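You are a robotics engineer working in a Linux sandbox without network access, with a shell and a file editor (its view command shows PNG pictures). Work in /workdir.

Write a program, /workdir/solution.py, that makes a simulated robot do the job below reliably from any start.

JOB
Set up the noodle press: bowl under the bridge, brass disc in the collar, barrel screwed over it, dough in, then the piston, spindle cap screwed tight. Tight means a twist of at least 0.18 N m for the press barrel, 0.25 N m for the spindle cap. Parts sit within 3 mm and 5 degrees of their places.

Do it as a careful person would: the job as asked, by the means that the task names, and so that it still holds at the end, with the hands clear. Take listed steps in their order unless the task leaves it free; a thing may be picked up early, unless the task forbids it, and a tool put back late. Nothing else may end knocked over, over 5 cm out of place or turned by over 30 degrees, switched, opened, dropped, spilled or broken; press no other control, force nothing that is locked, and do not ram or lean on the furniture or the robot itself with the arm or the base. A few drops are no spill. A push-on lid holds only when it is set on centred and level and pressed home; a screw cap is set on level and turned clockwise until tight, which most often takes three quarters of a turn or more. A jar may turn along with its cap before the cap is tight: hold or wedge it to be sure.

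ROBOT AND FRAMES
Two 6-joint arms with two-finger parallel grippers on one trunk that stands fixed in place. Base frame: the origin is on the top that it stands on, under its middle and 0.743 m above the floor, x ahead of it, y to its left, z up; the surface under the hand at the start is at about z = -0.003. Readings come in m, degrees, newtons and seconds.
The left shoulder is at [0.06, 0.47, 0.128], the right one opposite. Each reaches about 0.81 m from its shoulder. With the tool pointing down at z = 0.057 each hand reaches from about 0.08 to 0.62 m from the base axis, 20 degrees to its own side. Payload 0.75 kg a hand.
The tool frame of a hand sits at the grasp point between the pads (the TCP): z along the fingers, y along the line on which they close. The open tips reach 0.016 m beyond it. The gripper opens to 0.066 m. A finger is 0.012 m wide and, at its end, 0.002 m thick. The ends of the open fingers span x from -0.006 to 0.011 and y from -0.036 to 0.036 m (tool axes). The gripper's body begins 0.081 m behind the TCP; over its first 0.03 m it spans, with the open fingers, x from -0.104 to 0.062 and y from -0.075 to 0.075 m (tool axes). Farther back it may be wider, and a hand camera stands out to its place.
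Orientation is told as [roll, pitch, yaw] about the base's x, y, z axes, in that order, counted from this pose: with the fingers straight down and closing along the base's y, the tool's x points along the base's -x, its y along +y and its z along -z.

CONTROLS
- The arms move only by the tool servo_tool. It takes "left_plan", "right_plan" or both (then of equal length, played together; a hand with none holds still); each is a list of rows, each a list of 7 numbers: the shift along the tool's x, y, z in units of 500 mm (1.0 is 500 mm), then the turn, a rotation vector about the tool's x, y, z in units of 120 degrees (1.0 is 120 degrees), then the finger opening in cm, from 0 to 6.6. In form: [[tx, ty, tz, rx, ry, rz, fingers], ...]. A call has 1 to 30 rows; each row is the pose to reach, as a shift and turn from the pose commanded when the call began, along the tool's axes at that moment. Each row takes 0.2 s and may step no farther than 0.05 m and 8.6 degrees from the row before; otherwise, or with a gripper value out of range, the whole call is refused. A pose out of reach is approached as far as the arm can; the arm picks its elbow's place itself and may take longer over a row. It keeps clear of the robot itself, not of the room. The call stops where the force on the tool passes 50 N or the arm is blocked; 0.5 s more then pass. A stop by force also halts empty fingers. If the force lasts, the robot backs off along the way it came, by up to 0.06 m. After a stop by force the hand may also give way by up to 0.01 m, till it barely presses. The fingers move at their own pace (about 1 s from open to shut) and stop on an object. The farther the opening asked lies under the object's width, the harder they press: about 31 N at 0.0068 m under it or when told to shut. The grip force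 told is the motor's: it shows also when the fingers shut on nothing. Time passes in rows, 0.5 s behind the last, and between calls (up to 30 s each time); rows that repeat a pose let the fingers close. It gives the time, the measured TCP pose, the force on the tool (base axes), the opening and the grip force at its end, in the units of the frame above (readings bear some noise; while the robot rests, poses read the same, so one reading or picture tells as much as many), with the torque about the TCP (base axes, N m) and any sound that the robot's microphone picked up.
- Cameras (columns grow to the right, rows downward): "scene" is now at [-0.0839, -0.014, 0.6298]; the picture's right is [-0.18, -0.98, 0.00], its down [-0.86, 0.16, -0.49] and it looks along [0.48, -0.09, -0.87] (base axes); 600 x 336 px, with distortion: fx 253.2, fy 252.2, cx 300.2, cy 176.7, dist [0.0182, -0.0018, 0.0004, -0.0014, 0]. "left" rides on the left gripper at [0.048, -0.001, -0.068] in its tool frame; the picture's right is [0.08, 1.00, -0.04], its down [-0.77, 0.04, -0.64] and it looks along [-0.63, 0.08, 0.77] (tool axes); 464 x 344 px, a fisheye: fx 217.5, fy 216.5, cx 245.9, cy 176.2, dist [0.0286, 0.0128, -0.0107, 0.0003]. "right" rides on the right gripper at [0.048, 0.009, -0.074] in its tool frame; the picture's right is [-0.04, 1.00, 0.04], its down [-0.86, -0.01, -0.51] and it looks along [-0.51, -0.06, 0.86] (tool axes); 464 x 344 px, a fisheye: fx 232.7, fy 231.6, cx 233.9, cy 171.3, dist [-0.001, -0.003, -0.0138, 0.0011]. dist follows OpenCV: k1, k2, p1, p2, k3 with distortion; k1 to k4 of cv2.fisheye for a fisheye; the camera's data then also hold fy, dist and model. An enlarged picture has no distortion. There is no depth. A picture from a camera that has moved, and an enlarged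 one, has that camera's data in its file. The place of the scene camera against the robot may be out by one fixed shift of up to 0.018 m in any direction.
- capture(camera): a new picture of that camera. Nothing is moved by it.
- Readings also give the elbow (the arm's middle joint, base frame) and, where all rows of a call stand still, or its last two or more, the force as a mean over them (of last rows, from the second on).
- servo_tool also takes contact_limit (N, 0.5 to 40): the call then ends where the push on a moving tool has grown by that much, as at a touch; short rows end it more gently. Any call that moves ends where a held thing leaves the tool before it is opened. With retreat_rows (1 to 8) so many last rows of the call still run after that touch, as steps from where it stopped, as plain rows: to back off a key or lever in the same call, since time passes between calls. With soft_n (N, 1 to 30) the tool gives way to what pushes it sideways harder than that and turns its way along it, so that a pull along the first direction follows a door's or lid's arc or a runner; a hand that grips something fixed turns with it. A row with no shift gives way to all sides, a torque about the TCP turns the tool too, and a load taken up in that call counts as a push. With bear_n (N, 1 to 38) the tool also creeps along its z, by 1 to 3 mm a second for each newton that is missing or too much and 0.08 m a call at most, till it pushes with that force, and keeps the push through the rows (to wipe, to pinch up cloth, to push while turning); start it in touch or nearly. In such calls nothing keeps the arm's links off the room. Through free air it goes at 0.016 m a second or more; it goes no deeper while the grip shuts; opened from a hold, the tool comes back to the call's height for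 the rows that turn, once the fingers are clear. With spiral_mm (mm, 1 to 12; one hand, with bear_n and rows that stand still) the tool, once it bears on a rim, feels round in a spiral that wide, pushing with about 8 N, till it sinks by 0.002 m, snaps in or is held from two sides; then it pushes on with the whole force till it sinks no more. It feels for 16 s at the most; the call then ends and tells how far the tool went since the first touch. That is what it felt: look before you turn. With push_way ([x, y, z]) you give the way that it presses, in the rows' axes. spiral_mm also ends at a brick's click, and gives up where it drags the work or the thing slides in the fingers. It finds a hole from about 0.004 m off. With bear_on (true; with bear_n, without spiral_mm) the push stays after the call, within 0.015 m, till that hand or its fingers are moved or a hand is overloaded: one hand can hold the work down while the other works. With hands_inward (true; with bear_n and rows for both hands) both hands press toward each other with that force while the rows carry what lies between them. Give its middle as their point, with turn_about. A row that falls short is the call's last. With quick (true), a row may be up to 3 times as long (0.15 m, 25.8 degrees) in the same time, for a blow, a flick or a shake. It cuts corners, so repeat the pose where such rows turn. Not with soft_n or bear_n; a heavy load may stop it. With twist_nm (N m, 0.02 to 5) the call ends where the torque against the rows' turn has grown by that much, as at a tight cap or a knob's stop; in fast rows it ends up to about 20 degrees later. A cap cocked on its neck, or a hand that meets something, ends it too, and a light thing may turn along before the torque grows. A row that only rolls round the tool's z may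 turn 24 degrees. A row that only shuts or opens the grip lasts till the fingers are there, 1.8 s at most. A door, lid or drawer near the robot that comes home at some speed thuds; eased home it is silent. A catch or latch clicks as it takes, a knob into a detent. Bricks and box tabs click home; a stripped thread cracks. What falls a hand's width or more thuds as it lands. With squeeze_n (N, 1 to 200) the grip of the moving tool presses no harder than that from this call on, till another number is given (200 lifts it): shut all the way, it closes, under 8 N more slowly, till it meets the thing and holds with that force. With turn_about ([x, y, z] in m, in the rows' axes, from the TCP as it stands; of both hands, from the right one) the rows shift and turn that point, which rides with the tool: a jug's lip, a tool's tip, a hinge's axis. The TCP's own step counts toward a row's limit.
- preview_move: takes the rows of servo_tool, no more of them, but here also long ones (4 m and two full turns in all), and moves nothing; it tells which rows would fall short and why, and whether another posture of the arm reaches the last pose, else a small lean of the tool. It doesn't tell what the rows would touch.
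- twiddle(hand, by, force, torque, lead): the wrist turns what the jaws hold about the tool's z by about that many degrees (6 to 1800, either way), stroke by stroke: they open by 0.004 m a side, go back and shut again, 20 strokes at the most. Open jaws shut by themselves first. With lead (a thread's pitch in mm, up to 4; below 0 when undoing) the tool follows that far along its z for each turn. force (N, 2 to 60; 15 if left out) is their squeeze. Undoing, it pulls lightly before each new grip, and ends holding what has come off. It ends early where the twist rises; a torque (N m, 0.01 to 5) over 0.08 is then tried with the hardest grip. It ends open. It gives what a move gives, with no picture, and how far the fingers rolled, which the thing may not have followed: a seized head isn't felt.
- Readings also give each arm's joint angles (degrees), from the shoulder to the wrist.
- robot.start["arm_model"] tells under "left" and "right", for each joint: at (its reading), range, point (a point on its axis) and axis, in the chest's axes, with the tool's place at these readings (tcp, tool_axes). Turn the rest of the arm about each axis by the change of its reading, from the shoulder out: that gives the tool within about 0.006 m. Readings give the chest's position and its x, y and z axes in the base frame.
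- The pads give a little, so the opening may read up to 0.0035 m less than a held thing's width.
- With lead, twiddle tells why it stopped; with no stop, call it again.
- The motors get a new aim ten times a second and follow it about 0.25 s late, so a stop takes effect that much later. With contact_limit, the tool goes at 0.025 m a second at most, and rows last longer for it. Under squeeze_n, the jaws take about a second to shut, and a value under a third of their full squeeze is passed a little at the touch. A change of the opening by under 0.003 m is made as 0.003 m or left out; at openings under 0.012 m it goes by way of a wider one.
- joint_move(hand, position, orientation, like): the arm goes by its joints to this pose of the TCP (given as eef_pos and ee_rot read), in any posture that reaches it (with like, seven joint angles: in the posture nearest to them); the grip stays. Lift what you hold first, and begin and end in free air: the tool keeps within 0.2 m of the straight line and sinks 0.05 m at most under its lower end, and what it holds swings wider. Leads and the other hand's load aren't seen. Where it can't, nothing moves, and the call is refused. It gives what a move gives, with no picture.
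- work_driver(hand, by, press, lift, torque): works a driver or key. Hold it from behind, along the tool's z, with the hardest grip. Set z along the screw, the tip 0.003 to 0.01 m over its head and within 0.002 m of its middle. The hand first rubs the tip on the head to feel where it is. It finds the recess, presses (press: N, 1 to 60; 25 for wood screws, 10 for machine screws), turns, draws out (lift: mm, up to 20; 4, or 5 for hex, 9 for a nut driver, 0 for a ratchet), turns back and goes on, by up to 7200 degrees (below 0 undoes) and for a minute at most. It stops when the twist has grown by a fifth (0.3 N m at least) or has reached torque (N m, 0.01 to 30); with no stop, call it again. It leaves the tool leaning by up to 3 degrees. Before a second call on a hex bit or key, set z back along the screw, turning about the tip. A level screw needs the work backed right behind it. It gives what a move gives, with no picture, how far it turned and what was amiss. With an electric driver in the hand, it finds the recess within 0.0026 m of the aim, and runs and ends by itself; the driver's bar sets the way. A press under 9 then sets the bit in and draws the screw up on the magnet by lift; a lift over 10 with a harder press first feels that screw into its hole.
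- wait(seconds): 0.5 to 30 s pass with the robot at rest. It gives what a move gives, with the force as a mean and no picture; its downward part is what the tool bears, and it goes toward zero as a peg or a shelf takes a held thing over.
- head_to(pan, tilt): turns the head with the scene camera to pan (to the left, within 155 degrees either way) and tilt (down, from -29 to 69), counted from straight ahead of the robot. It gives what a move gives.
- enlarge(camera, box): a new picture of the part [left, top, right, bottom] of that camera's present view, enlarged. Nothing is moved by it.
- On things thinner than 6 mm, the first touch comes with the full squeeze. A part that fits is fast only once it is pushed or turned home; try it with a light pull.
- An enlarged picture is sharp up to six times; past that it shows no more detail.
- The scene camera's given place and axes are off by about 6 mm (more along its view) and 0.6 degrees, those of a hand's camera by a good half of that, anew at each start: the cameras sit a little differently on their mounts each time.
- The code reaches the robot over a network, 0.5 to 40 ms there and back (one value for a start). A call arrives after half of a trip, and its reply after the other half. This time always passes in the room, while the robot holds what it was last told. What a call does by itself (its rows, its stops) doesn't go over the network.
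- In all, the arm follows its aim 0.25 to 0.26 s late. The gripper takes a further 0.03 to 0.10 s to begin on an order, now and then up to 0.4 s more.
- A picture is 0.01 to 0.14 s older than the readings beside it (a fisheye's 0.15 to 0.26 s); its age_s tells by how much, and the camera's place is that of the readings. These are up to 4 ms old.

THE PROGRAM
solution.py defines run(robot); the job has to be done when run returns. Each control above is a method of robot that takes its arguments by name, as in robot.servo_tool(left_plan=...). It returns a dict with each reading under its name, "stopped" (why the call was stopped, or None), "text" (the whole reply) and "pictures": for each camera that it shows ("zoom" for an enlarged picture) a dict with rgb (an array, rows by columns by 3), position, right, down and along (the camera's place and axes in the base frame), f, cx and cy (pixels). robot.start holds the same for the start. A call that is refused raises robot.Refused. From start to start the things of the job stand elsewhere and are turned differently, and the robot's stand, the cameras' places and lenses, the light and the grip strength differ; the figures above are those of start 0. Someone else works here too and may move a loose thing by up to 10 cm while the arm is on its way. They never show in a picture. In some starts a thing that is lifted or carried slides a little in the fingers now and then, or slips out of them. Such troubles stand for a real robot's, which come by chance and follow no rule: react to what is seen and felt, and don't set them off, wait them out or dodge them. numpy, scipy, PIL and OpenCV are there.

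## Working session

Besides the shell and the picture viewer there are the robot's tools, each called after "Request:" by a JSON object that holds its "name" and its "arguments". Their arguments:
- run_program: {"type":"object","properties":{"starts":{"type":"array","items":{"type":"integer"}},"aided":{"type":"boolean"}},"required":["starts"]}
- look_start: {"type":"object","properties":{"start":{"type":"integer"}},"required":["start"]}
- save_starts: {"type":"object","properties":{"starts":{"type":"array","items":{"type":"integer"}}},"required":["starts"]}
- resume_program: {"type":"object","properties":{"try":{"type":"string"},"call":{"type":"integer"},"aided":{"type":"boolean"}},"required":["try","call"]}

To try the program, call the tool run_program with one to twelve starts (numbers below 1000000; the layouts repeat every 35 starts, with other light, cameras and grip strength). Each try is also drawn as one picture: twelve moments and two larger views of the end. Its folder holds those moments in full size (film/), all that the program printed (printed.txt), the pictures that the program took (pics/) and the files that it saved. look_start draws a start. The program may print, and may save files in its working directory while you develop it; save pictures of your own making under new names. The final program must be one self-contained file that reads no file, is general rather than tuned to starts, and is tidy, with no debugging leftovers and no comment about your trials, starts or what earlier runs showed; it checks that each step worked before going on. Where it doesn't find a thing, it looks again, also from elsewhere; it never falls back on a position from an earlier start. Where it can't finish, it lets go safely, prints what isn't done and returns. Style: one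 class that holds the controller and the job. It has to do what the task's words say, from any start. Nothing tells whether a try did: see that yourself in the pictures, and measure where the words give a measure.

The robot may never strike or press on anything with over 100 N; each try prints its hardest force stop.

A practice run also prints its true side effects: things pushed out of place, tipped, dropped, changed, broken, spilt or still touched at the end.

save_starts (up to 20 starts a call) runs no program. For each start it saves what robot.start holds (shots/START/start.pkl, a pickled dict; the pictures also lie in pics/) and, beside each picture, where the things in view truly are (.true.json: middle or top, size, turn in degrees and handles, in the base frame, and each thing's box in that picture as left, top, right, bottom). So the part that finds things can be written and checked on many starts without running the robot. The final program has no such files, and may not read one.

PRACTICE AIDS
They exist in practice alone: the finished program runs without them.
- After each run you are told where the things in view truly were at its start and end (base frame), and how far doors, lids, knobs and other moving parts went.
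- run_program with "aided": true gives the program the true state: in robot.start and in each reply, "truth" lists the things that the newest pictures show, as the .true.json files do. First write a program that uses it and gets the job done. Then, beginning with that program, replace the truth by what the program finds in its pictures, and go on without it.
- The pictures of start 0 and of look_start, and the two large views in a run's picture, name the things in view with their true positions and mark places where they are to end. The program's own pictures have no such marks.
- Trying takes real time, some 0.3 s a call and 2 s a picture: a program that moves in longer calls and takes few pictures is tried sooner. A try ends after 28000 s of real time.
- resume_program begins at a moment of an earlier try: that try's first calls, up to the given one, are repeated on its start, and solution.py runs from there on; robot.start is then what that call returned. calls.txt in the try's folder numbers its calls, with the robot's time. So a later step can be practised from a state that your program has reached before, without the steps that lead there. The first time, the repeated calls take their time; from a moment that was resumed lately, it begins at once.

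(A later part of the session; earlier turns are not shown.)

View /workdir/view/a.png

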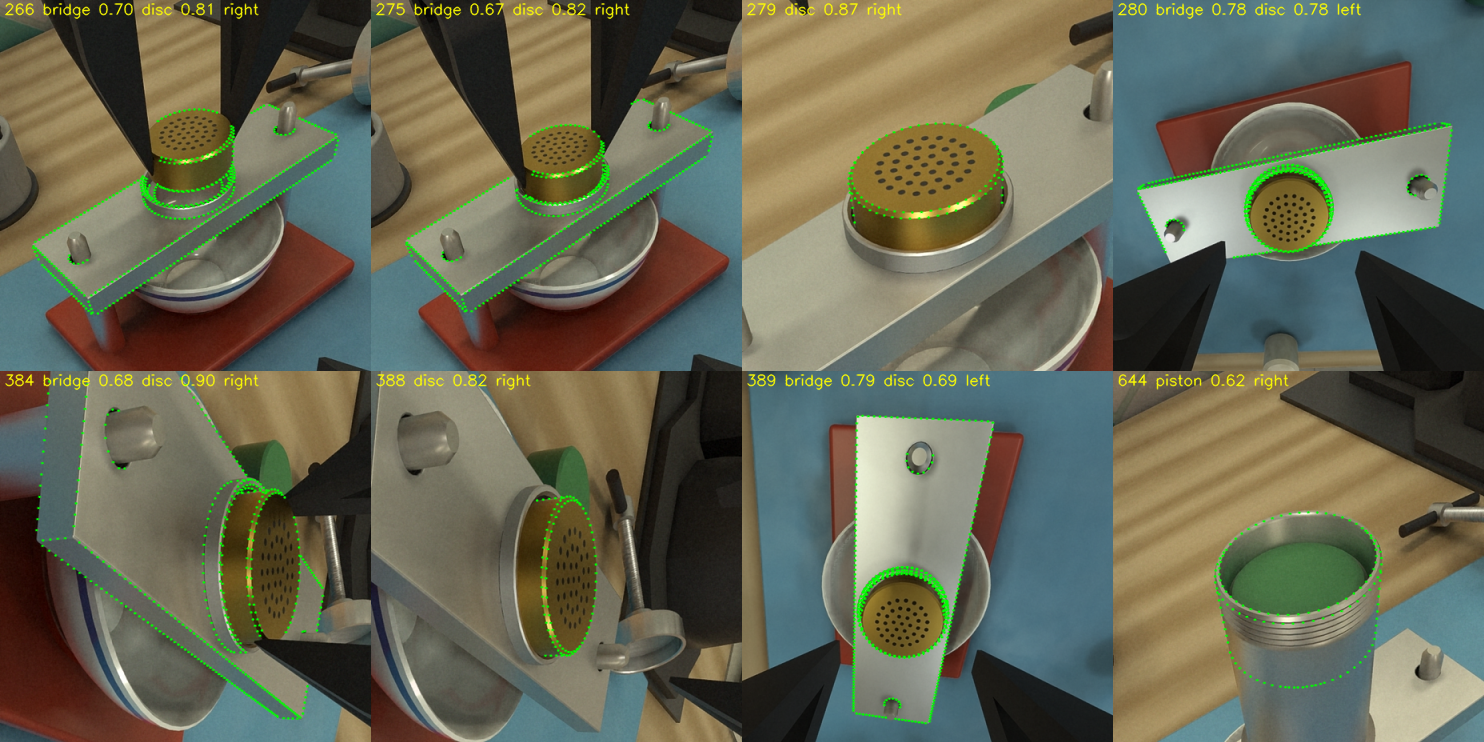

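```bash
cd /workdir && wc -l src/*.py && cat src/a_geom.py src/b_solids.py src/c_parts.py
```

```text
   82 src/a_geom.py
  114 src/b_solids.py
   72 src/c_parts.py
  158 src/d_vision.py
   85 src/e_arm.py
  130 src/f_belief.py
  172 src/g_look.py
  122 src/h_move.py
  193 src/i_job.py
  141 src/j_screw.py
 1269 total
"""Sets up the noodle press: bowl, bridge, brass disc, barrel, dough, piston and spindle cap.

Lengths are in millimetres, angles in degrees and poses are 4 x 4 matrices.
"""
import contextlib
import itertools
from types import SimpleNamespace as Record

import cv2
import numpy as np
from numpy.linalg import inv as inverse, norm
from scipy.spatial import ConvexHull, cKDTree
from scipy.spatial.distance import cdist
from scipy.spatial.transform import Rotation

X, Y, Z = np.eye(3)


# ---------------------------------------------------------------- poses

def unit(v):
    return v / (norm(v, axis=-1, keepdims=True) + 1e-12)


def turn(vector):
    """Rotation matrix of a rotation vector."""
    return cv2.Rodrigues(np.radians(vector, dtype=float))[0]


def turn_vector(matrix):
    return np.degrees(Rotation.from_matrix(matrix[:3, :3]).as_rotvec())


def angle(a, b):
    return float(np.degrees(np.arctan2(norm(np.cross(a, b)), np.dot(a, b))))


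def swing(a, b):
    """The shortest rotation that takes direction a to direction b."""
    return turn(unit(np.cross(a, b)) * angle(a, b))


def pose(rotation=np.eye(3), place=(0, 0, 0)):
    result = np.eye(4)
    result[:3, :3], result[:3, 3] = rotation, place
    return result


def shift(*place):
    return pose(place=np.ravel(place))


def spin(vector):
    return pose(turn(vector))


def scaled(frame, factor):
    return pose(frame[:3, :3], frame[:3, 3] * factor)


def apply(frame, points):
    return np.asarray(points, float) @ frame[:3, :3].T + frame[:3, 3]


def nudged(frame, step):
    """The pose shifted by step[:3] and turned about its origin by step[3:], both in outer axes."""
    return pose(turn(step[3:6]) @ frame[:3, :3], frame[:3, 3] + step[:3])


def offset(frame, reference):
    """The step for nudged() that leads from reference to frame."""
    return np.r_[frame[:3, 3] - reference[:3, 3], turn_vector(frame[:3, :3] @ reference[:3, :3].T)]


def tool_pose(reply, hand):
    rotation = Rotation.from_euler('xyz', reply[hand + '_ee_rot'], degrees=True).as_matrix()
    return pose(rotation * [-1, 1, -1], 1000 * np.array(reply[hand + '_eef_pos']))


def camera_pose(data):
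    rotation = Rotation.from_matrix(np.c_[data['right'], data['down'], data['along']]).as_matrix()
    return pose(rotation, 1000 * np.array(data['position']))
# ---------------------------------------------------------------- solids

def lathe(profile, rings, sides=(), frame=np.eye(4)):
    """Surface of revolution of (radius, height) points.

    rings are the points that show as circles, sides the segments whose silhouettes show.
    """
    return Record(profile=np.array(profile, float), rings=rings, sides=sides, frame=frame, planes=None)


def hull(corners):
    """Convex solid; its sharp edges and its silhouette show."""
    corners = np.array(corners, float)
    faces = ConvexHull(corners)
    normals = faces.equations[:, :3]
    edges = [(*corners[np.intersect1d(faces.simplices[i], faces.simplices[j])], normals[i], normals[j])
             for i, others in enumerate(faces.neighbors) for j in others
             if i < j and normals[i] @ normals[j] < 0.999]
    return Record(corners=corners, planes=np.unique(faces.equations.round(6), axis=0),
                  edges=[edge for edge in edges if norm(edge[0] - edge[1]) > 6])


def grid(*values):
    return np.array(list(itertools.product(*values)), float)


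def rounded_box(half_length, half_width, height, radius):
    arc = np.radians([15, 45, 75])
    return hull([(i * (half_length - radius + radius * c), j * (half_width - radius + radius * c),
                  height / 2 + k * (height / 2 - radius + radius * s))
                 for c, s in zip(np.cos(arc), np.sin(arc)) for i, j, k in itertools.product((-1, 1), repeat=3)])


def circle(radius, height, count):
    """Points on a circle about z, with their tangents."""
    a = np.arange(count) * 2 * np.pi / count
    return (np.c_[radius * np.cos(a), radius * np.sin(a), np.full(count, height)],
            np.c_[-np.sin(a), np.cos(a), np.zeros(count)])


def segment(a, b, spacing):
    """Points between a and b, with their tangents."""
    count = max(2, int(norm(b - a) / spacing))
    return a + np.outer(np.arange(1, count + 1) / (count + 1), b - a), np.tile(unit(b - a), (count, 1))


def outline(shape, eye, spacing):
    """Points and tangents on the edges that a list of solids shows to an eye."""
    curves = []
    for solid in shape:
        if solid.planes is not None:
            curves += [segment(a, b, spacing) for a, b, one, other in solid.edges
                       if one @ other < 0.5 or (one @ (eye - a)) * (other @ (eye - a)) < 0]
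            continue
        local = [circle(r, z, max(10, int(2 * np.pi * r / spacing))) for r, z in solid.profile[list(solid.rings)]]
        ex, ey, ez = apply(inverse(solid.frame), eye)
        for i in solid.sides:
            (r0, z0), (r1, z1) = solid.profile[i:i + 2]
            cosine = (r0 + (r1 - r0) * (ez - z0) / (z1 - z0)) / (np.hypot(ex, ey) + 1e-9)
            if abs(cosine) < 0.95:
                for a in np.arctan2(ey, ex) + np.arccos(cosine) * np.array([-1, 1]):
                    out = np.array([np.cos(a), np.sin(a), 0])
                    local.append(segment(r0 * out + z0 * Z, r1 * out + z1 * Z, spacing))
        curves += [(apply(solid.frame, p), t @ solid.frame[:3, :3].T) for p, t in local]
    points, tangents = (np.vstack(c) for c in zip(*curves))
    shown = ~hidden(shape, points, eye)
    return points[shown], tangents[shown]


def hidden(shape, points, eye, margin=-0.35):
    """Which points the solids hide from the eye; convex solids are grown by the margin."""
    result = np.zeros(len(points), bool)
    for solid in shape:
        if solid.planes is not None:
            slope = (eye - points) @ solid.planes[:, :3].T + 1e-9
            t = (margin - points @ solid.planes[:, :3].T - solid.planes[:, 3]) / slope
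            result |= np.where(slope < 0, t, 0).max(1, initial=0) < np.where(slope > 0, t, 1).min(1, initial=1)
            continue
        start = apply(inverse(solid.frame), points)
        ray = apply(inverse(solid.frame), eye) - start
        length = norm(ray, axis=1, keepdims=True)
        (px, py, pz), (dx, dy, dz) = start.T[..., None], (ray / length).T[..., None]
        (r0, z0), (r1, z1) = solid.profile[:-1].T, solid.profile[1:].T
        z1 = np.where(z1 == z0, z0 + 0.01, z1)
        slope = (r1 - r0) / (z1 - z0)
        radius = r0 + slope * (pz - z0)
        a = dx ** 2 + dy ** 2 - (slope * dz) ** 2 + 1e-12
        b = px * dx + py * dy - radius * slope * dz
        root = b * b - a * (px ** 2 + py ** 2 - radius ** 2)
        for sign in (-1, 1):
            t = (sign * np.sqrt(root.clip(0)) - b) / a
            z = pz + t * dz
            result |= ((root > 0) & (t > 1) & (t < length) & ((z - z0) * (z - z1) < 0)).any(1)
    return result


def passes_near(cloud, points, eye):
    """For which points the line of sight meets the ball round a cloud."""
    middle, radius = (cloud.max(0) + cloud.min(0)) / 2, norm(np.ptp(cloud, axis=0)) / 2
    return norm(np.cross(unit(points - eye), middle - eye), axis=1) < radius


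def skin(shape, spacing=3.5):
    """Points spread over the surface of a list of solids."""
    points = []
    for solid in shape:
        if solid.planes is not None:
            spans = zip(solid.corners.min(0), solid.corners.max(0))
            points.append(grid(*(np.linspace(a, b, int((b - a) / spacing) + 1) for a, b in spans)))
            continue
        for a, b in zip(solid.profile, solid.profile[1:]):
            for r, z in np.linspace(a, b, int(norm(b - a) / spacing) + 1, endpoint=False):
                points.append(apply(solid.frame, circle(r, z, int(2 * np.pi * r / spacing) + 1)[0]))
    return np.vstack(points)


# ---------------------------------------------------------------- the parts, at their nominal size

def puck(radius, height, bevel, squash=1):
    return [lathe([(0, 0), (radius - bevel, 0), (radius, bevel), (radius, height - bevel), (radius - bevel, height),
                   (0, height)], (1, 2, 3, 4), (2,), np.diag([1, squash, 1, 1]))]


def pinches(height, depth, leans, radius=0, slope=0):
    """Tool poses that put the spot depth behind the fingertips on a part, by their lean from its axis."""
    return {signed: shift(0, radius, height) @ spin(-slope * X) @ spin((180 - signed) * Y) @ shift(-3, 0, depth - 16)
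            for lean in leans for signed in (lean, -lean)}


def part(shape, tint, tilts=(0,), step=15, reversible=False, **facts):
    """A part lies at one of its tilts; it serves as well when turned by a step or, if reversible, upside down."""
    points = skin(shape)
    ends = [np.eye(4)] + reversible * [shift(0, 0, points[:, 2].max()) @ spin(180 * X)]
    return Record(shape=shape, skin=points, tint=tint, tilts=tilts,
                  symmetries=[end @ spin(bearing * Z) for end in ends for bearing in range(0, 360, step)],
                  **{'squeeze': 200, 'twist': 0, **facts})


RED, GREEN, BLUE = ((0.3, 2), (-1, 0.5)), ((-2, -0.2), (-1, -0.05)), ((-1, -0.17), (0, 1))
BRASS, WHITE, STEEL = ((-0.1, 0.5), (-3, -0.33)), ((-0.17, 0.14), (-0.24, 0.2)), ((-0.3, 0.3), (-0.5, 0.3))
POST = [(8.66, 13), (8.66, 67.7), (4.8, 67.7), (4.8, 87.5), (2.9, 90.9), (0, 90.9)]
POSTS = [shift(-71.7, 0, 0), shift(71.7, 0, 0)]
DOUGH = (20.25, 42.5, 3.85)
PITCH = 2

# A part ends seat above the origin of its base. It first meets the press entry above that, and is let go drop above it.
PARTS = {
    'stand': part(
        [rounded_box(91.8, 59.6, 13, 2.5), lathe([(29.5, 13), (29.5, 16.8), (25.3, 16.8), (25.3, 13)], range(4))]
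        + [lathe(POST, (1, 2, 4), (0, 2), post) for post in POSTS], RED),
    'bowl': part(
        [lathe([(0, 0), (21.8, 0), (21.8, 5), (28.5, 8), (40.3, 15), (47.6, 26), (51.5, 36.35), (52.4, 40.2),
                (53, 43.2), (51.35, 43.2), (44.6, 26), (37.3, 16), (19.2, 5.45), (0, 5.45)],
               (1, 6, 7, 8, 9, 12), range(1, 6))], WHITE,
        base='stand', seat=13, entry=4, drop=0, play=1.8, width=3, grips=pinches(36, 7, (0, 15, 30, 45), 50, 18)),
    'bridge': part(
        [hull(grid((-85, 85), (-27.8, 27.8), (0, 11.55))),
         lathe([(24.7, 11.55), (24.7, 17.5), (23.4, 17.5), (22.55, 16.5), (22.55, 11.55), (18.4, 11.55)],
               range(6), (0,))] + [lathe([(5.66, 11.55)], (0,), (), post) for post in POSTS], STEEL, step=180,
        base='stand', seat=67.7, entry=23.2, drop=0, play=2, width=55.6, grips=pinches(7.5, 5, (0, 15, 30, 45))),
    'disc': part(
        puck(21.75, 14.5, 1), BRASS, (0, 20, 90),
        base='bridge', seat=11.55, entry=6, drop=2, play=1.8, width=43.5, grips=pinches(10.5, 4, (0, 15, 30, 45))),
    'barrel': part(
        [lathe([(26.2, 0), (28.45, 0), (28.45, 11.66), (25.07, 14.55), (25.07, 77), (24.55, 87), (23.5, 87),
                (22.64, 85), (22.64, 7.1), (26.3, 7.1), (26.2, 0)], (0, 1, 2, 3, 5, 6, 8, 9), (1, 3))],
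        STEEL, (0, 93),
        base='bridge', seat=11.55, entry=14.5, drop=4.5, play=1.4, width=50.1, grips=pinches(58, 12, range(0, 91, 15)),
        twist=0.28, turned_at=82, strokes=5),
    'dough': part(
        puck(*DOUGH), WHITE, (0, 90), reversible=True,
        base='barrel', seat=14.5, entry=72.5, drop=52, play=5, width=40.5, grips=pinches(28, 6, range(0, 61, 15)),
        squeeze=3),
    'piston': part(
        puck(21.93, 23.2, 1.4), GREEN, (0, 20, 90), reversible=True,
        base='barrel', seat=57, entry=30, drop=18, play=3, width=43.9, grips=pinches(18, 4, (0, 15, 30, 45))),
    'cap': part(
        [lathe([(0, 10.6), (25.05, 10.6), (26, 0), (28.1, 0), (28.1, 16.7), (9.8, 16.7), (9.8, 27.3), (4.5, 27.3),
                (4.5, 90.9), (7.6, 90.9), (7.6, 104.5), (0, 104.5)], (1, 2, 3, 4, 5, 6, 9, 10), (3, 5, 7, 9)),
         lathe([(0, -40.5), (4.15, -40.5), (4.15, 40.5), (0, 40.5)], (1, 2), (1,), pose(turn(90 * Y), 97.7 * Z))],
        STEEL, (0, 103),
        base='barrel', seat=76.6, entry=10.4, drop=4.7, play=2, width=9, grips=pinches(46, 10, (45, 60, 75, 90)),
        twist=0.36, turned_at=100, strokes=10),
    'steel disc': part(puck(21.75, 14.5, 1), WHITE),
}
ORDER = ('bowl', 'bridge', 'disc', 'barrel', 'dough', 'piston', 'cap')
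```

```bash
cd /workdir && cat src/d_vision.py src/e_arm.py src/f_belief.py
```

```text
# ---------------------------------------------------------------- fitting shapes to the edges in a picture

COARSE = 3


def picture(rgb, focal, centre):
    """A picture without distortion; covered() tells which points, in the camera's frame, other things hide."""
    return Record(rgb=rgb, smooth=cv2.GaussianBlur(np.float32(rgb), (0, 0), 0.8), focal=focal, centre=np.array(centre),
                  covered=lambda points: points[:, 2] < 0)


def project(view, points):
    return points[..., :2] / points[..., 2:].clip(1) * view.focal + view.centre


def raw_pixels(lens, points):
    """Near enough where points in a camera's frame lie in its plain, distorted picture."""
    aside = norm(points[:, :2], axis=1, keepdims=True) + 1e-9
    bent = np.arctan2(aside, points[:, 2:]) if lens['model'] == 'fisheye' else aside / points[:, 2:].clip(1)
    return points[:, :2] / aside * bent * (1 + lens['dist'][0] * bent ** 2) * lens['f'] + [lens['cx'], lens['cy']]


def trace(view, shape, place, spacing=2.5):
    """The edges that a shape should show, and how far a nudge of its place moves each across itself."""
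    points, tangents = outline(shape, inverse(place)[:3, 3], spacing)
    points = apply(place, points)
    pixels = project(view, points)
    normals = unit(project(view, points + 0.1 * tangents @ place[:3, :3].T) - pixels) @ [[0, 1], [-1, 0]]
    shown = ((pixels > 3) & (pixels < np.subtract(view.rgb.shape[1::-1], 4))).all(1) & ~view.covered(points)
    points, normals = points[shown], normals[shown]
    pull = np.c_[normals, -(normals * points[:, :2]).sum(1) / points[:, 2]] * view.focal / points[:, 2:]
    return Record(points=points, pixels=pixels[shown], normals=normals, share=shown.mean(),
                  slopes=np.c_[pull, np.radians(np.cross(points - place[:3, 3], pull))])


def edges_across(view, edges, reach):
    """Distances and strengths of the four clearest edges in the picture beside each expected one."""
    steps = np.arange(-reach - 2, reach + 3)
    across = edges.pixels[:, None] + steps[:, None] * edges.normals[:, None]
    along = (edges.normals @ [[0, 1], [-1, 0]])[:, None]
    colours = np.mean([cv2.remap(view.smooth, np.float32(across + k * along), None, cv2.INTER_LINEAR,
                                 borderMode=cv2.BORDER_REPLICATE) for k in (-3, -1.5, 0, 1.5, 3)], 0)
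    contrast = norm(colours[:, 2:] - colours[:, :-2], axis=2) / 2
    a, b, c = contrast[:, :-2], contrast[:, 1:-1], contrast[:, 2:]
    strengths = np.where((b > a) & (b >= c), b * b / (b * b + 16), 0)
    distances = steps[2:-2] + ((a - c) / (2 * (a - 2 * b + c).clip(max=-1e-6))).clip(-0.5, 0.5)
    best = np.argsort(-strengths, 1)[:, :4]
    return np.take_along_axis(distances, best, 1), np.take_along_axis(strengths, best, 1)


def coarse(image):
    return cv2.resize(np.float32(image), None, fx=1 / COARSE, fy=1 / COARSE, interpolation=cv2.INTER_AREA)


def direction_maps(view):
    """For each of twelve directions, a coarse map of how clearly a sharp edge faces that way."""
    detail = view.smooth - cv2.GaussianBlur(view.smooth, (0, 0), 2.5)
    dx, dy = cv2.Sobel(detail, -1, 1, 0) / 8, cv2.Sobel(detail, -1, 0, 1) / 8
    xx, yy, xy = (dx * dx).sum(2), (dy * dy).sum(2), (dx * dy).sum(2)
    strength, direction = (xx + yy) / (xx + yy + 12), np.arctan2(2 * xy, xx - yy)
    maps = [strength * np.cos(direction - i * np.pi / 6).clip(0) ** 2 for i in range(12)]
    return np.array([cv2.GaussianBlur(coarse(cv2.dilate(one, np.ones((3, 3)))), (0, 0), 0.8) for one in maps])


def slide(view, maps, shape, places, reach):
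    """The places, each shifted across the picture to where its edges match best; the best come first."""
    pixel = COARSE * places[0][2, 3] / view.focal
    span = min(int(reach / abs(pixel)) + 1, 60)
    maps, found = np.pad(maps, ((0, 0), (span, span + 1), (span, span + 1))), []
    for place in places:
        edges = trace(view, shape, place, 5)
        ways = np.round(np.arctan2(edges.normals[:, 1], edges.normals[:, 0]) * 12 / np.pi).astype(int) % 12
        votes = np.zeros((2 * span + 1, 2 * span + 1), np.float32)
        for (x, y), way in zip(((edges.pixels + 0.5) // COARSE).astype(int), ways):
            votes += maps[way, y:y + 2 * span + 1, x:x + 2 * span + 1]
        y, x = np.subtract(np.unravel_index(votes.argmax(), votes.shape), span) * pixel
        found.append((votes.max() / (len(edges.pixels) + 10), shift(x, y, 0) @ place))
    return [place for _, place in sorted(found, key=lambda item: -item[0])]


def refine(view, shape, place, guess, stiffness, random):
    """Draws a place onto the nearest edges, tied to the guess by a stiffness; the score is the share that match."""
    for reach, tries in ((14, 30), (6, 10), (3, 1)):
        edges = trace(view, shape, place)
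        slopes = edges.slopes
        if len(slopes) < 25 or edges.share < 0.12:
            return Record(place=place, score=0, share=0, information=np.zeros((6, 6)))
        distances, strengths = edges_across(view, edges, reach)
        scatter = inverse(slopes.T @ slopes / len(slopes) * (5 / reach) ** 2 + stiffness)
        steps = random.normal(size=(tries, 6)) @ np.linalg.cholesky(scatter).T
        steps[0], tie = 0, stiffness @ offset(place, guess)
        for blur in np.geomspace(reach / 3.5, max(0.8, reach / 10), 10):
            match = strengths * np.exp(-0.5 * ((distances - (steps @ slopes.T)[..., None]) / blur) ** 2)
            weights = match / (match.sum(2, keepdims=True) + 0.15) * 0.15 / blur ** 2
            normal = slopes.T * weights.sum(2)[:, None] @ slopes
            steps = np.linalg.solve(normal + stiffness, ((weights * distances).sum(2) @ slopes - tie)[..., None])[..., 0]
        scores = match.max(2).mean(1)
        best = scores.argmax()
        place = nudged(place, steps[best])
    variance = 0.3 ** 2 + (0.15 * view.focal / edges.points[:, 2].mean()) ** 2
    information = slopes.T * match[best].max(1) @ slopes * 12 * edges.share / len(slopes) / variance
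    return Record(place=place, score=scores[best], share=edges.share,
                  information=information @ inverse(np.eye(6) + 0.15 ** 2 * information))


def locate(view, shape, guess, spread, random):
    """The best fit of a shape near a guess, in the camera's frame, that has the covariance spread.

    A fit well outside that spread, as of a part that has slid, has to match clearly better to win.
    """
    wide = spread + np.diag(np.square([3, 3, 3, 4, 4, 4]))
    places = [guess] + [nudged(guess, step) for step in random.multivariate_normal(np.zeros(6), wide, 20)]
    starts = slide(view, direction_maps(view), shape, places, 3.5 * np.sqrt(wide[0, 0] + wide[1, 1]))[:3]
    fits = [refine(view, shape, guess, guess, inverse(4 * spread + np.eye(6)), random)]
    fits += [refine(view, shape, start, guess, inverse(4 * wide), random) for start in starts]
    for fit in fits:
        fit.surprise = offset(fit.place, guess)
        fit.oddness = fit.surprise @ fit.information @ inverse(np.eye(6) + spread @ fit.information) @ fit.surprise
    return max(fits, key=lambda fit: fit.score - 0.002 * min(fit.oddness, 40))


def tinted(view, tint):
    """Which pixels have their logarithms of red over green and of blue over green within the two ranges."""
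    ratios = np.log((view.smooth[..., ::2] + 10) / (view.smooth[..., 1:2] + 10))
    return ((ratios > np.min(tint, 1)) & (ratios < np.max(tint, 1))).all(2) & view.rgb.any(2)


def blot(view, points):
    """The pixels that the skin of a part covers."""
    mask = np.zeros(view.rgb.shape[:2], np.uint8)
    x, y = project(view, points).clip(0, np.subtract(mask.shape[::-1], 1)).astype(int).T
    mask[y, x] = 1
    return cv2.morphologyEx(mask, cv2.MORPH_CLOSE, np.ones((5, 5))) > 0


def search(view, facts, free, random):
    """The likely places of a part, best first, among the free pixels of a plan view of the work top."""
    right = tinted(view, facts.tint) & free
    maps = direction_maps(view) * coarse(cv2.dilate(np.uint8(right), np.ones((11, 11))))
    rests = [spin(bearing * Z) @ spin(tilt * X) for tilt in facts.tilts
             for bearing in (range(0, 360, 15) if tilt or len(facts.shape) > 1 else [0])]
    rests = [shift(-np.r_[points.mean(0)[:2], points[:, 2].min()]) @ rest
             for rest in rests for points in [apply(rest, facts.skin)]]
    cell = int(view.focal / 7 / COARSE)
    lively = np.mean([cv2.dilate(one, np.ones((cell + 10, cell + 10))) for one in maps], 0)
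    spots = (np.argwhere(lively[cell // 2::cell, cell // 2::cell] > 0.55)[:, ::-1] + 0.5) * cell * COARSE
    places = [shift(*(spot - view.centre), view.focal) @ spin(180 * X) @ rest for spot in spots for rest in rests]
    rated = []
    for place in places and slide(view, maps, facts.shape, places, 0.6 * cell * COARSE)[:24]:
        ray = 20 * unit(np.r_[place[:3, 3], 0, 0, 0])
        fit = refine(view, facts.shape, place, place, inverse(8 ** 2 * np.eye(6) + np.outer(ray, ray)), random)
        points = apply(fit.place, facts.skin)
        rating = fit.score * fit.share * right[blot(view, points)].mean() ** 0.5
        if rating > 0.35:
            rated.append((rating - 0.003 * np.ptp(points[:, 2]), fit.place))
    return [place for _, place in sorted(rated, key=lambda item: -item[0])]


# ---------------------------------------------------------------- the arms

SIDES = {'left': -1, 'right': 1}
OTHER = {'left': 'right', 'right': 'left'}
UPPER_ARM, FOREARM, HAND, BEND = 305.94, 300.0, 199.7, 11.31
LOWEST = np.array([-168, -98, 22, -168, 12, -168])
HIGHEST = np.array([168, 67, 172, 168, 122, 168])
SLACK = (0.08, 0.08, 0.08, 0.3, 0.25, 0.3)
FRICTION = np.array([0.12, 0.6, 0.42, 0.2, 0.22, 0.1])
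SCATTER = np.array([0.06, 0.15, 0.15, 0.11, 0.11, 0.15])
RUN_UP = np.array([0.5, 0.9, 0.9, 0.7, 0.7, 0.7])
PARKED = np.array([5.0, -15, 100, 0, 95, 0])
LOOKOUT = np.array([0.0, -10, 85, 0, 90, 0])
TRUNK = np.vstack([[(0, 0, 10, 60)], [(-z / 12, 0, z, 42) for z in range(60, 700, 40)],
                   grid([60], (-470, 470), (30, 80, 128), [62])])
GRIPPER_BODY = np.vstack([grid((-20, 2, 24), range(-63, 64, 18), [-94], [15]), grid([0], [0], (-125, -160, -200), [38]),
                          [(48, 0, -98, 14), (55, 0, -80, 19), (-80, 0, -124, 30), (-48, 0, -132, 26)]])


def shoulder(side):
    return np.array([60, -470 * side, 128.05])


def chain(side, joints):
    """Tool pose, wrist and elbow for the six joint angles."""
    waist = turn(side * joints[0] * Z)
    forearm = waist @ turn((joints[1] + joints[2]) * Y)
    tool = forearm @ turn(side * joints[3] * Z) @ turn(joints[4] * Y) @ turn(side * joints[5] * Z)
    elbow = shoulder(side) + UPPER_ARM * waist @ turn((joints[1] + BEND) * Y)[:, 2]
    wrist = elbow + FOREARM * forearm[:, 2]
    return pose(tool, wrist + HAND * tool[:, 2]), wrist, elbow


def solve(side, tool):
    """Joint angles for a tool pose; leeway() tells whether the arm can take them."""
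    x, y, z = tool[:3, 3] - HAND * tool[:3, 2] - shoulder(side)
    cosine = np.clip((x * x + y * y + z * z - UPPER_ARM ** 2 - FOREARM ** 2) / (2 * UPPER_ARM * FOREARM), -1, 1)
    elbow = np.arccos(cosine)
    lift = np.arctan2(np.hypot(x, y), z) - np.arctan2(FOREARM * np.sin(elbow), UPPER_ARM + FOREARM * cosine)
    waist, lift, elbow = np.degrees([np.arctan2(y, x), lift, elbow])
    rest = (turn(waist * Z) @ turn((lift + elbow) * Y)).T @ tool[:3, :3]
    swivel, pitch, roll = np.degrees([np.arctan2(rest[1, 2], rest[0, 2]), np.arccos(np.clip(rest[2, 2], -1, 1)),
                                      np.arctan2(rest[2, 1], -rest[2, 0])])
    return np.array([side * waist, lift - BEND, elbow + BEND, side * swivel, pitch, side * roll])


def leeway(joints):
    """How far the joints are from their limits; below zero beyond them."""
    return min((joints - LOWEST).min(), (HIGHEST - joints).min())


def finger_balls():
    """One finger as balls (x, y, z, radius), with its pad at y = 0."""
    balls = []
    for back in (1, 4, 7.5, 12, 18, 25, 34, 45, 58, 72, 88):
        taper = min(back, 72)
        radius = 0.9 + 0.125 * taper
        low, high = radius - 2.5 - 0.35 * taper, 8.5 + 0.37 * taper - radius
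        balls += [(x, radius, 16 - back, radius) for x in np.linspace(low, high, 4)]
    return np.array(balls)


FINGER = finger_balls()


def hand_balls(tool, opening):
    finger = FINGER + [0, opening / 2, 0, 0]
    balls = np.vstack([finger, finger * [1, -1, 1, 1], GRIPPER_BODY])
    return np.c_[apply(tool, balls[:, :3]), balls[:, 3]]


def arm_balls(side, joints, opening):
    tool, wrist, elbow = chain(side, joints)
    return np.vstack([hand_balls(tool, opening), np.linspace([*wrist, 32], [*elbow, 42], 8),
                      np.linspace([*elbow, 45], [*shoulder(side), 55], 7)[:3]])


def behind_balls(balls, points, eye, margin):
    """Which points the balls, grown by the margin, hide from the eye."""
    centres, lengths = balls[:, :3] - eye, norm(points - eye, axis=1, keepdims=True)
    along = (points - eye) / lengths @ centres.T
    room = (centres ** 2).sum(1) - (balls[:, 3] + margin) ** 2
    return ((along > np.sqrt(np.abs(room))) & (along < lengths) & (room > 0)).any(1)


# ---------------------------------------------------------------- the controller and the job

APPROACH = 55
BOARD = 9.7
WORKTOP = (660, 570)
MATCH = 0.45
SETBACKS = 14


class NoodlePress:
    """A step that does not work out raises RuntimeError; run() then makes room, looks round and takes it up again."""

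    def __init__(self, robot):
        self.robot = robot
        self.random = np.random.default_rng(0)
        self.state, self.covariance, self.nodes = np.zeros(0), np.zeros((0, 0)), {}
        self.board = Record(top=BOARD, rays=None, sides=np.zeros((1, 3)))
        self.todo = list(ORDER)
        self.missed = []
        self.add('size', [2.5])
        self.arms = {}
        for hand, side in SIDES.items():
            tool = tool_pose(robot.start, hand)
            self.arms[hand] = Record(side=side, reading=solve(side, tool), command=solve(side, tool), opening=66,
                                     width=66, load=None, calibrated=False)
            self.add(hand, [0.8, 1, 1, 2, 2, 2, *SLACK])
            self.add(hand + ' camera', [2.5, 2.5, 2.5, 0.3, 0.3, 0.3],
                     inverse(tool) @ camera_pose(robot.start['pictures'][hand]), hand)
        robot.head_to(pan=0, tilt=62)
        self.add('scene camera', [7, 7, 9, 0.5, 0.5, 0.5], camera_pose(robot.capture(camera='scene')['pictures']['scene']))

    @staticmethod
    def expect(condition, otherwise):
        if not condition:
            raise RuntimeError(otherwise)

    # ------------------------------------------------------------ belief: a Kalman filter over a tree of frames

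    def add(self, name, doubts, local=np.eye(4), parent=None):
        """Starts the belief about something afresh, with these standard deviations."""
        if name not in self.nodes:
            self.nodes[name] = Record(slot=slice(len(self.state), len(self.state) + len(doubts)))
            self.state, self.covariance = np.pad(self.state, (0, len(doubts))), np.pad(self.covariance, (0, len(doubts)))
        node = self.nodes[name]
        node.local, node.parent, node.known = local, parent, True
        self.state[node.slot] = self.covariance[node.slot] = self.covariance[:, node.slot] = 0
        self.covariance[node.slot, node.slot] = np.diag(np.square(doubts))

    def size(self):
        return 1 + self.state[0] / 100

    def joints(self, hand):
        """The true joint angles: their readings, plus fixed offsets, plus a slack that changes with the posture."""
        return self.arms[hand].reading + self.state[self.nodes[hand].slot].reshape(2, 6).sum(0)

    def frame(self, name, within=None):
        if within:
            return inverse(self.frame(within)) @ self.frame(name)
        if name in SIDES:
            return chain(SIDES[name], self.joints(name))[0]
        node = self.nodes[name]
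        local = nudged(node.local, self.state[node.slot])
        return self.frame(node.parent) @ local if node.parent else local

    def slopes(self, quantity):
        """Derivative by the state of the pose that quantity() gives."""
        state, middle = self.state, quantity()
        result = np.zeros((6, len(state)))
        for i, step in enumerate(np.eye(len(state)) * 0.01):
            self.state = state + step
            moved = quantity()
            if not np.array_equal(moved, middle):
                result[:, i] = offset(moved, middle) / 0.01
        self.state = state
        return result

    def fuse(self, slopes, surprise, information):
        """Takes in a measured pose that lies by surprise off the believed one."""
        across = self.covariance @ slopes.T
        gain = across @ information @ inverse(np.eye(6) + slopes @ across @ information)
        self.state = self.state + gain @ surprise
        self.covariance -= gain @ across.T
        self.covariance = (self.covariance + self.covariance.T) / 2

    def attach(self, name, parent, symmetry=np.eye(4)):
        """From now on the part moves with the parent; its axes are counted anew by one of its symmetries."""
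        node, symmetry = self.nodes[name], scaled(symmetry, self.size())
        change = np.eye(len(self.state))
        change[node.slot] = self.slopes(lambda: self.frame(name, parent) @ symmetry)
        self.covariance = change @ self.covariance @ change.T
        node.local, node.parent, self.state[node.slot] = self.frame(name, parent) @ symmetry, parent, 0

    def loosen(self, name, shifts, turns):
        """Allows that a part has moved about this much along and about its parent's axes."""
        node = self.nodes[name]
        steps = np.diag(np.r_[np.ones(3) * shifts, np.ones(3) * turns])
        if node.parent in SIDES:
            steps[3:, :3] = np.cross(np.radians(steps[3:, 3:]), self.frame(name, node.parent)[:3, 3] - 10 * Z)
        self.covariance[node.slot, node.slot] += steps.T @ steps

    def read(self, reply):
        for hand, arm in self.arms.items():
            reading, told = solve(arm.side, tool_pose(reply, hand)), np.delete(reply[hand + '_joint angles'], 2)
            reading = reading if np.abs(reading - told).max() < 1 else told
            kept = np.exp(-0.005 - np.abs(reading - arm.reading).max() / 30)
            slack = slice(self.nodes[hand].slot.start + 6, self.nodes[hand].slot.stop)
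            self.state[slack] *= kept
            self.covariance[slack] *= kept
            self.covariance[:, slack] *= kept
            self.covariance[slack, slack] += (1 - kept ** 2) * np.diag(np.square(SLACK))
            arm.reading, arm.width = reading, 1000 * reply[hand + '_width']

    def parts(self, but=()):
        """The parts whose places are known."""
        return [name for name in PARTS if name in self.nodes and self.nodes[name].known and name not in but]

    def points(self, name, within=None):
        return apply(self.frame(name, within), PARTS[name].skin * self.size())

    def shape(self, name):
        hand = self.nodes[name].parent
        if name == 'dough' and hand in SIDES:
            return puck(*DOUGH, np.clip((self.arms[hand].width + 0.5) / self.span(name, 0), 0.5, 1))
        return PARTS[name].shape

    def floor(self, points, margin=0):
        """Height of the board or the table under the points."""
        return self.board.top - BOARD * (points[:, :2] @ self.board.sides[:, :2].T + self.board.sides[:, 2] > margin).any(1)
```

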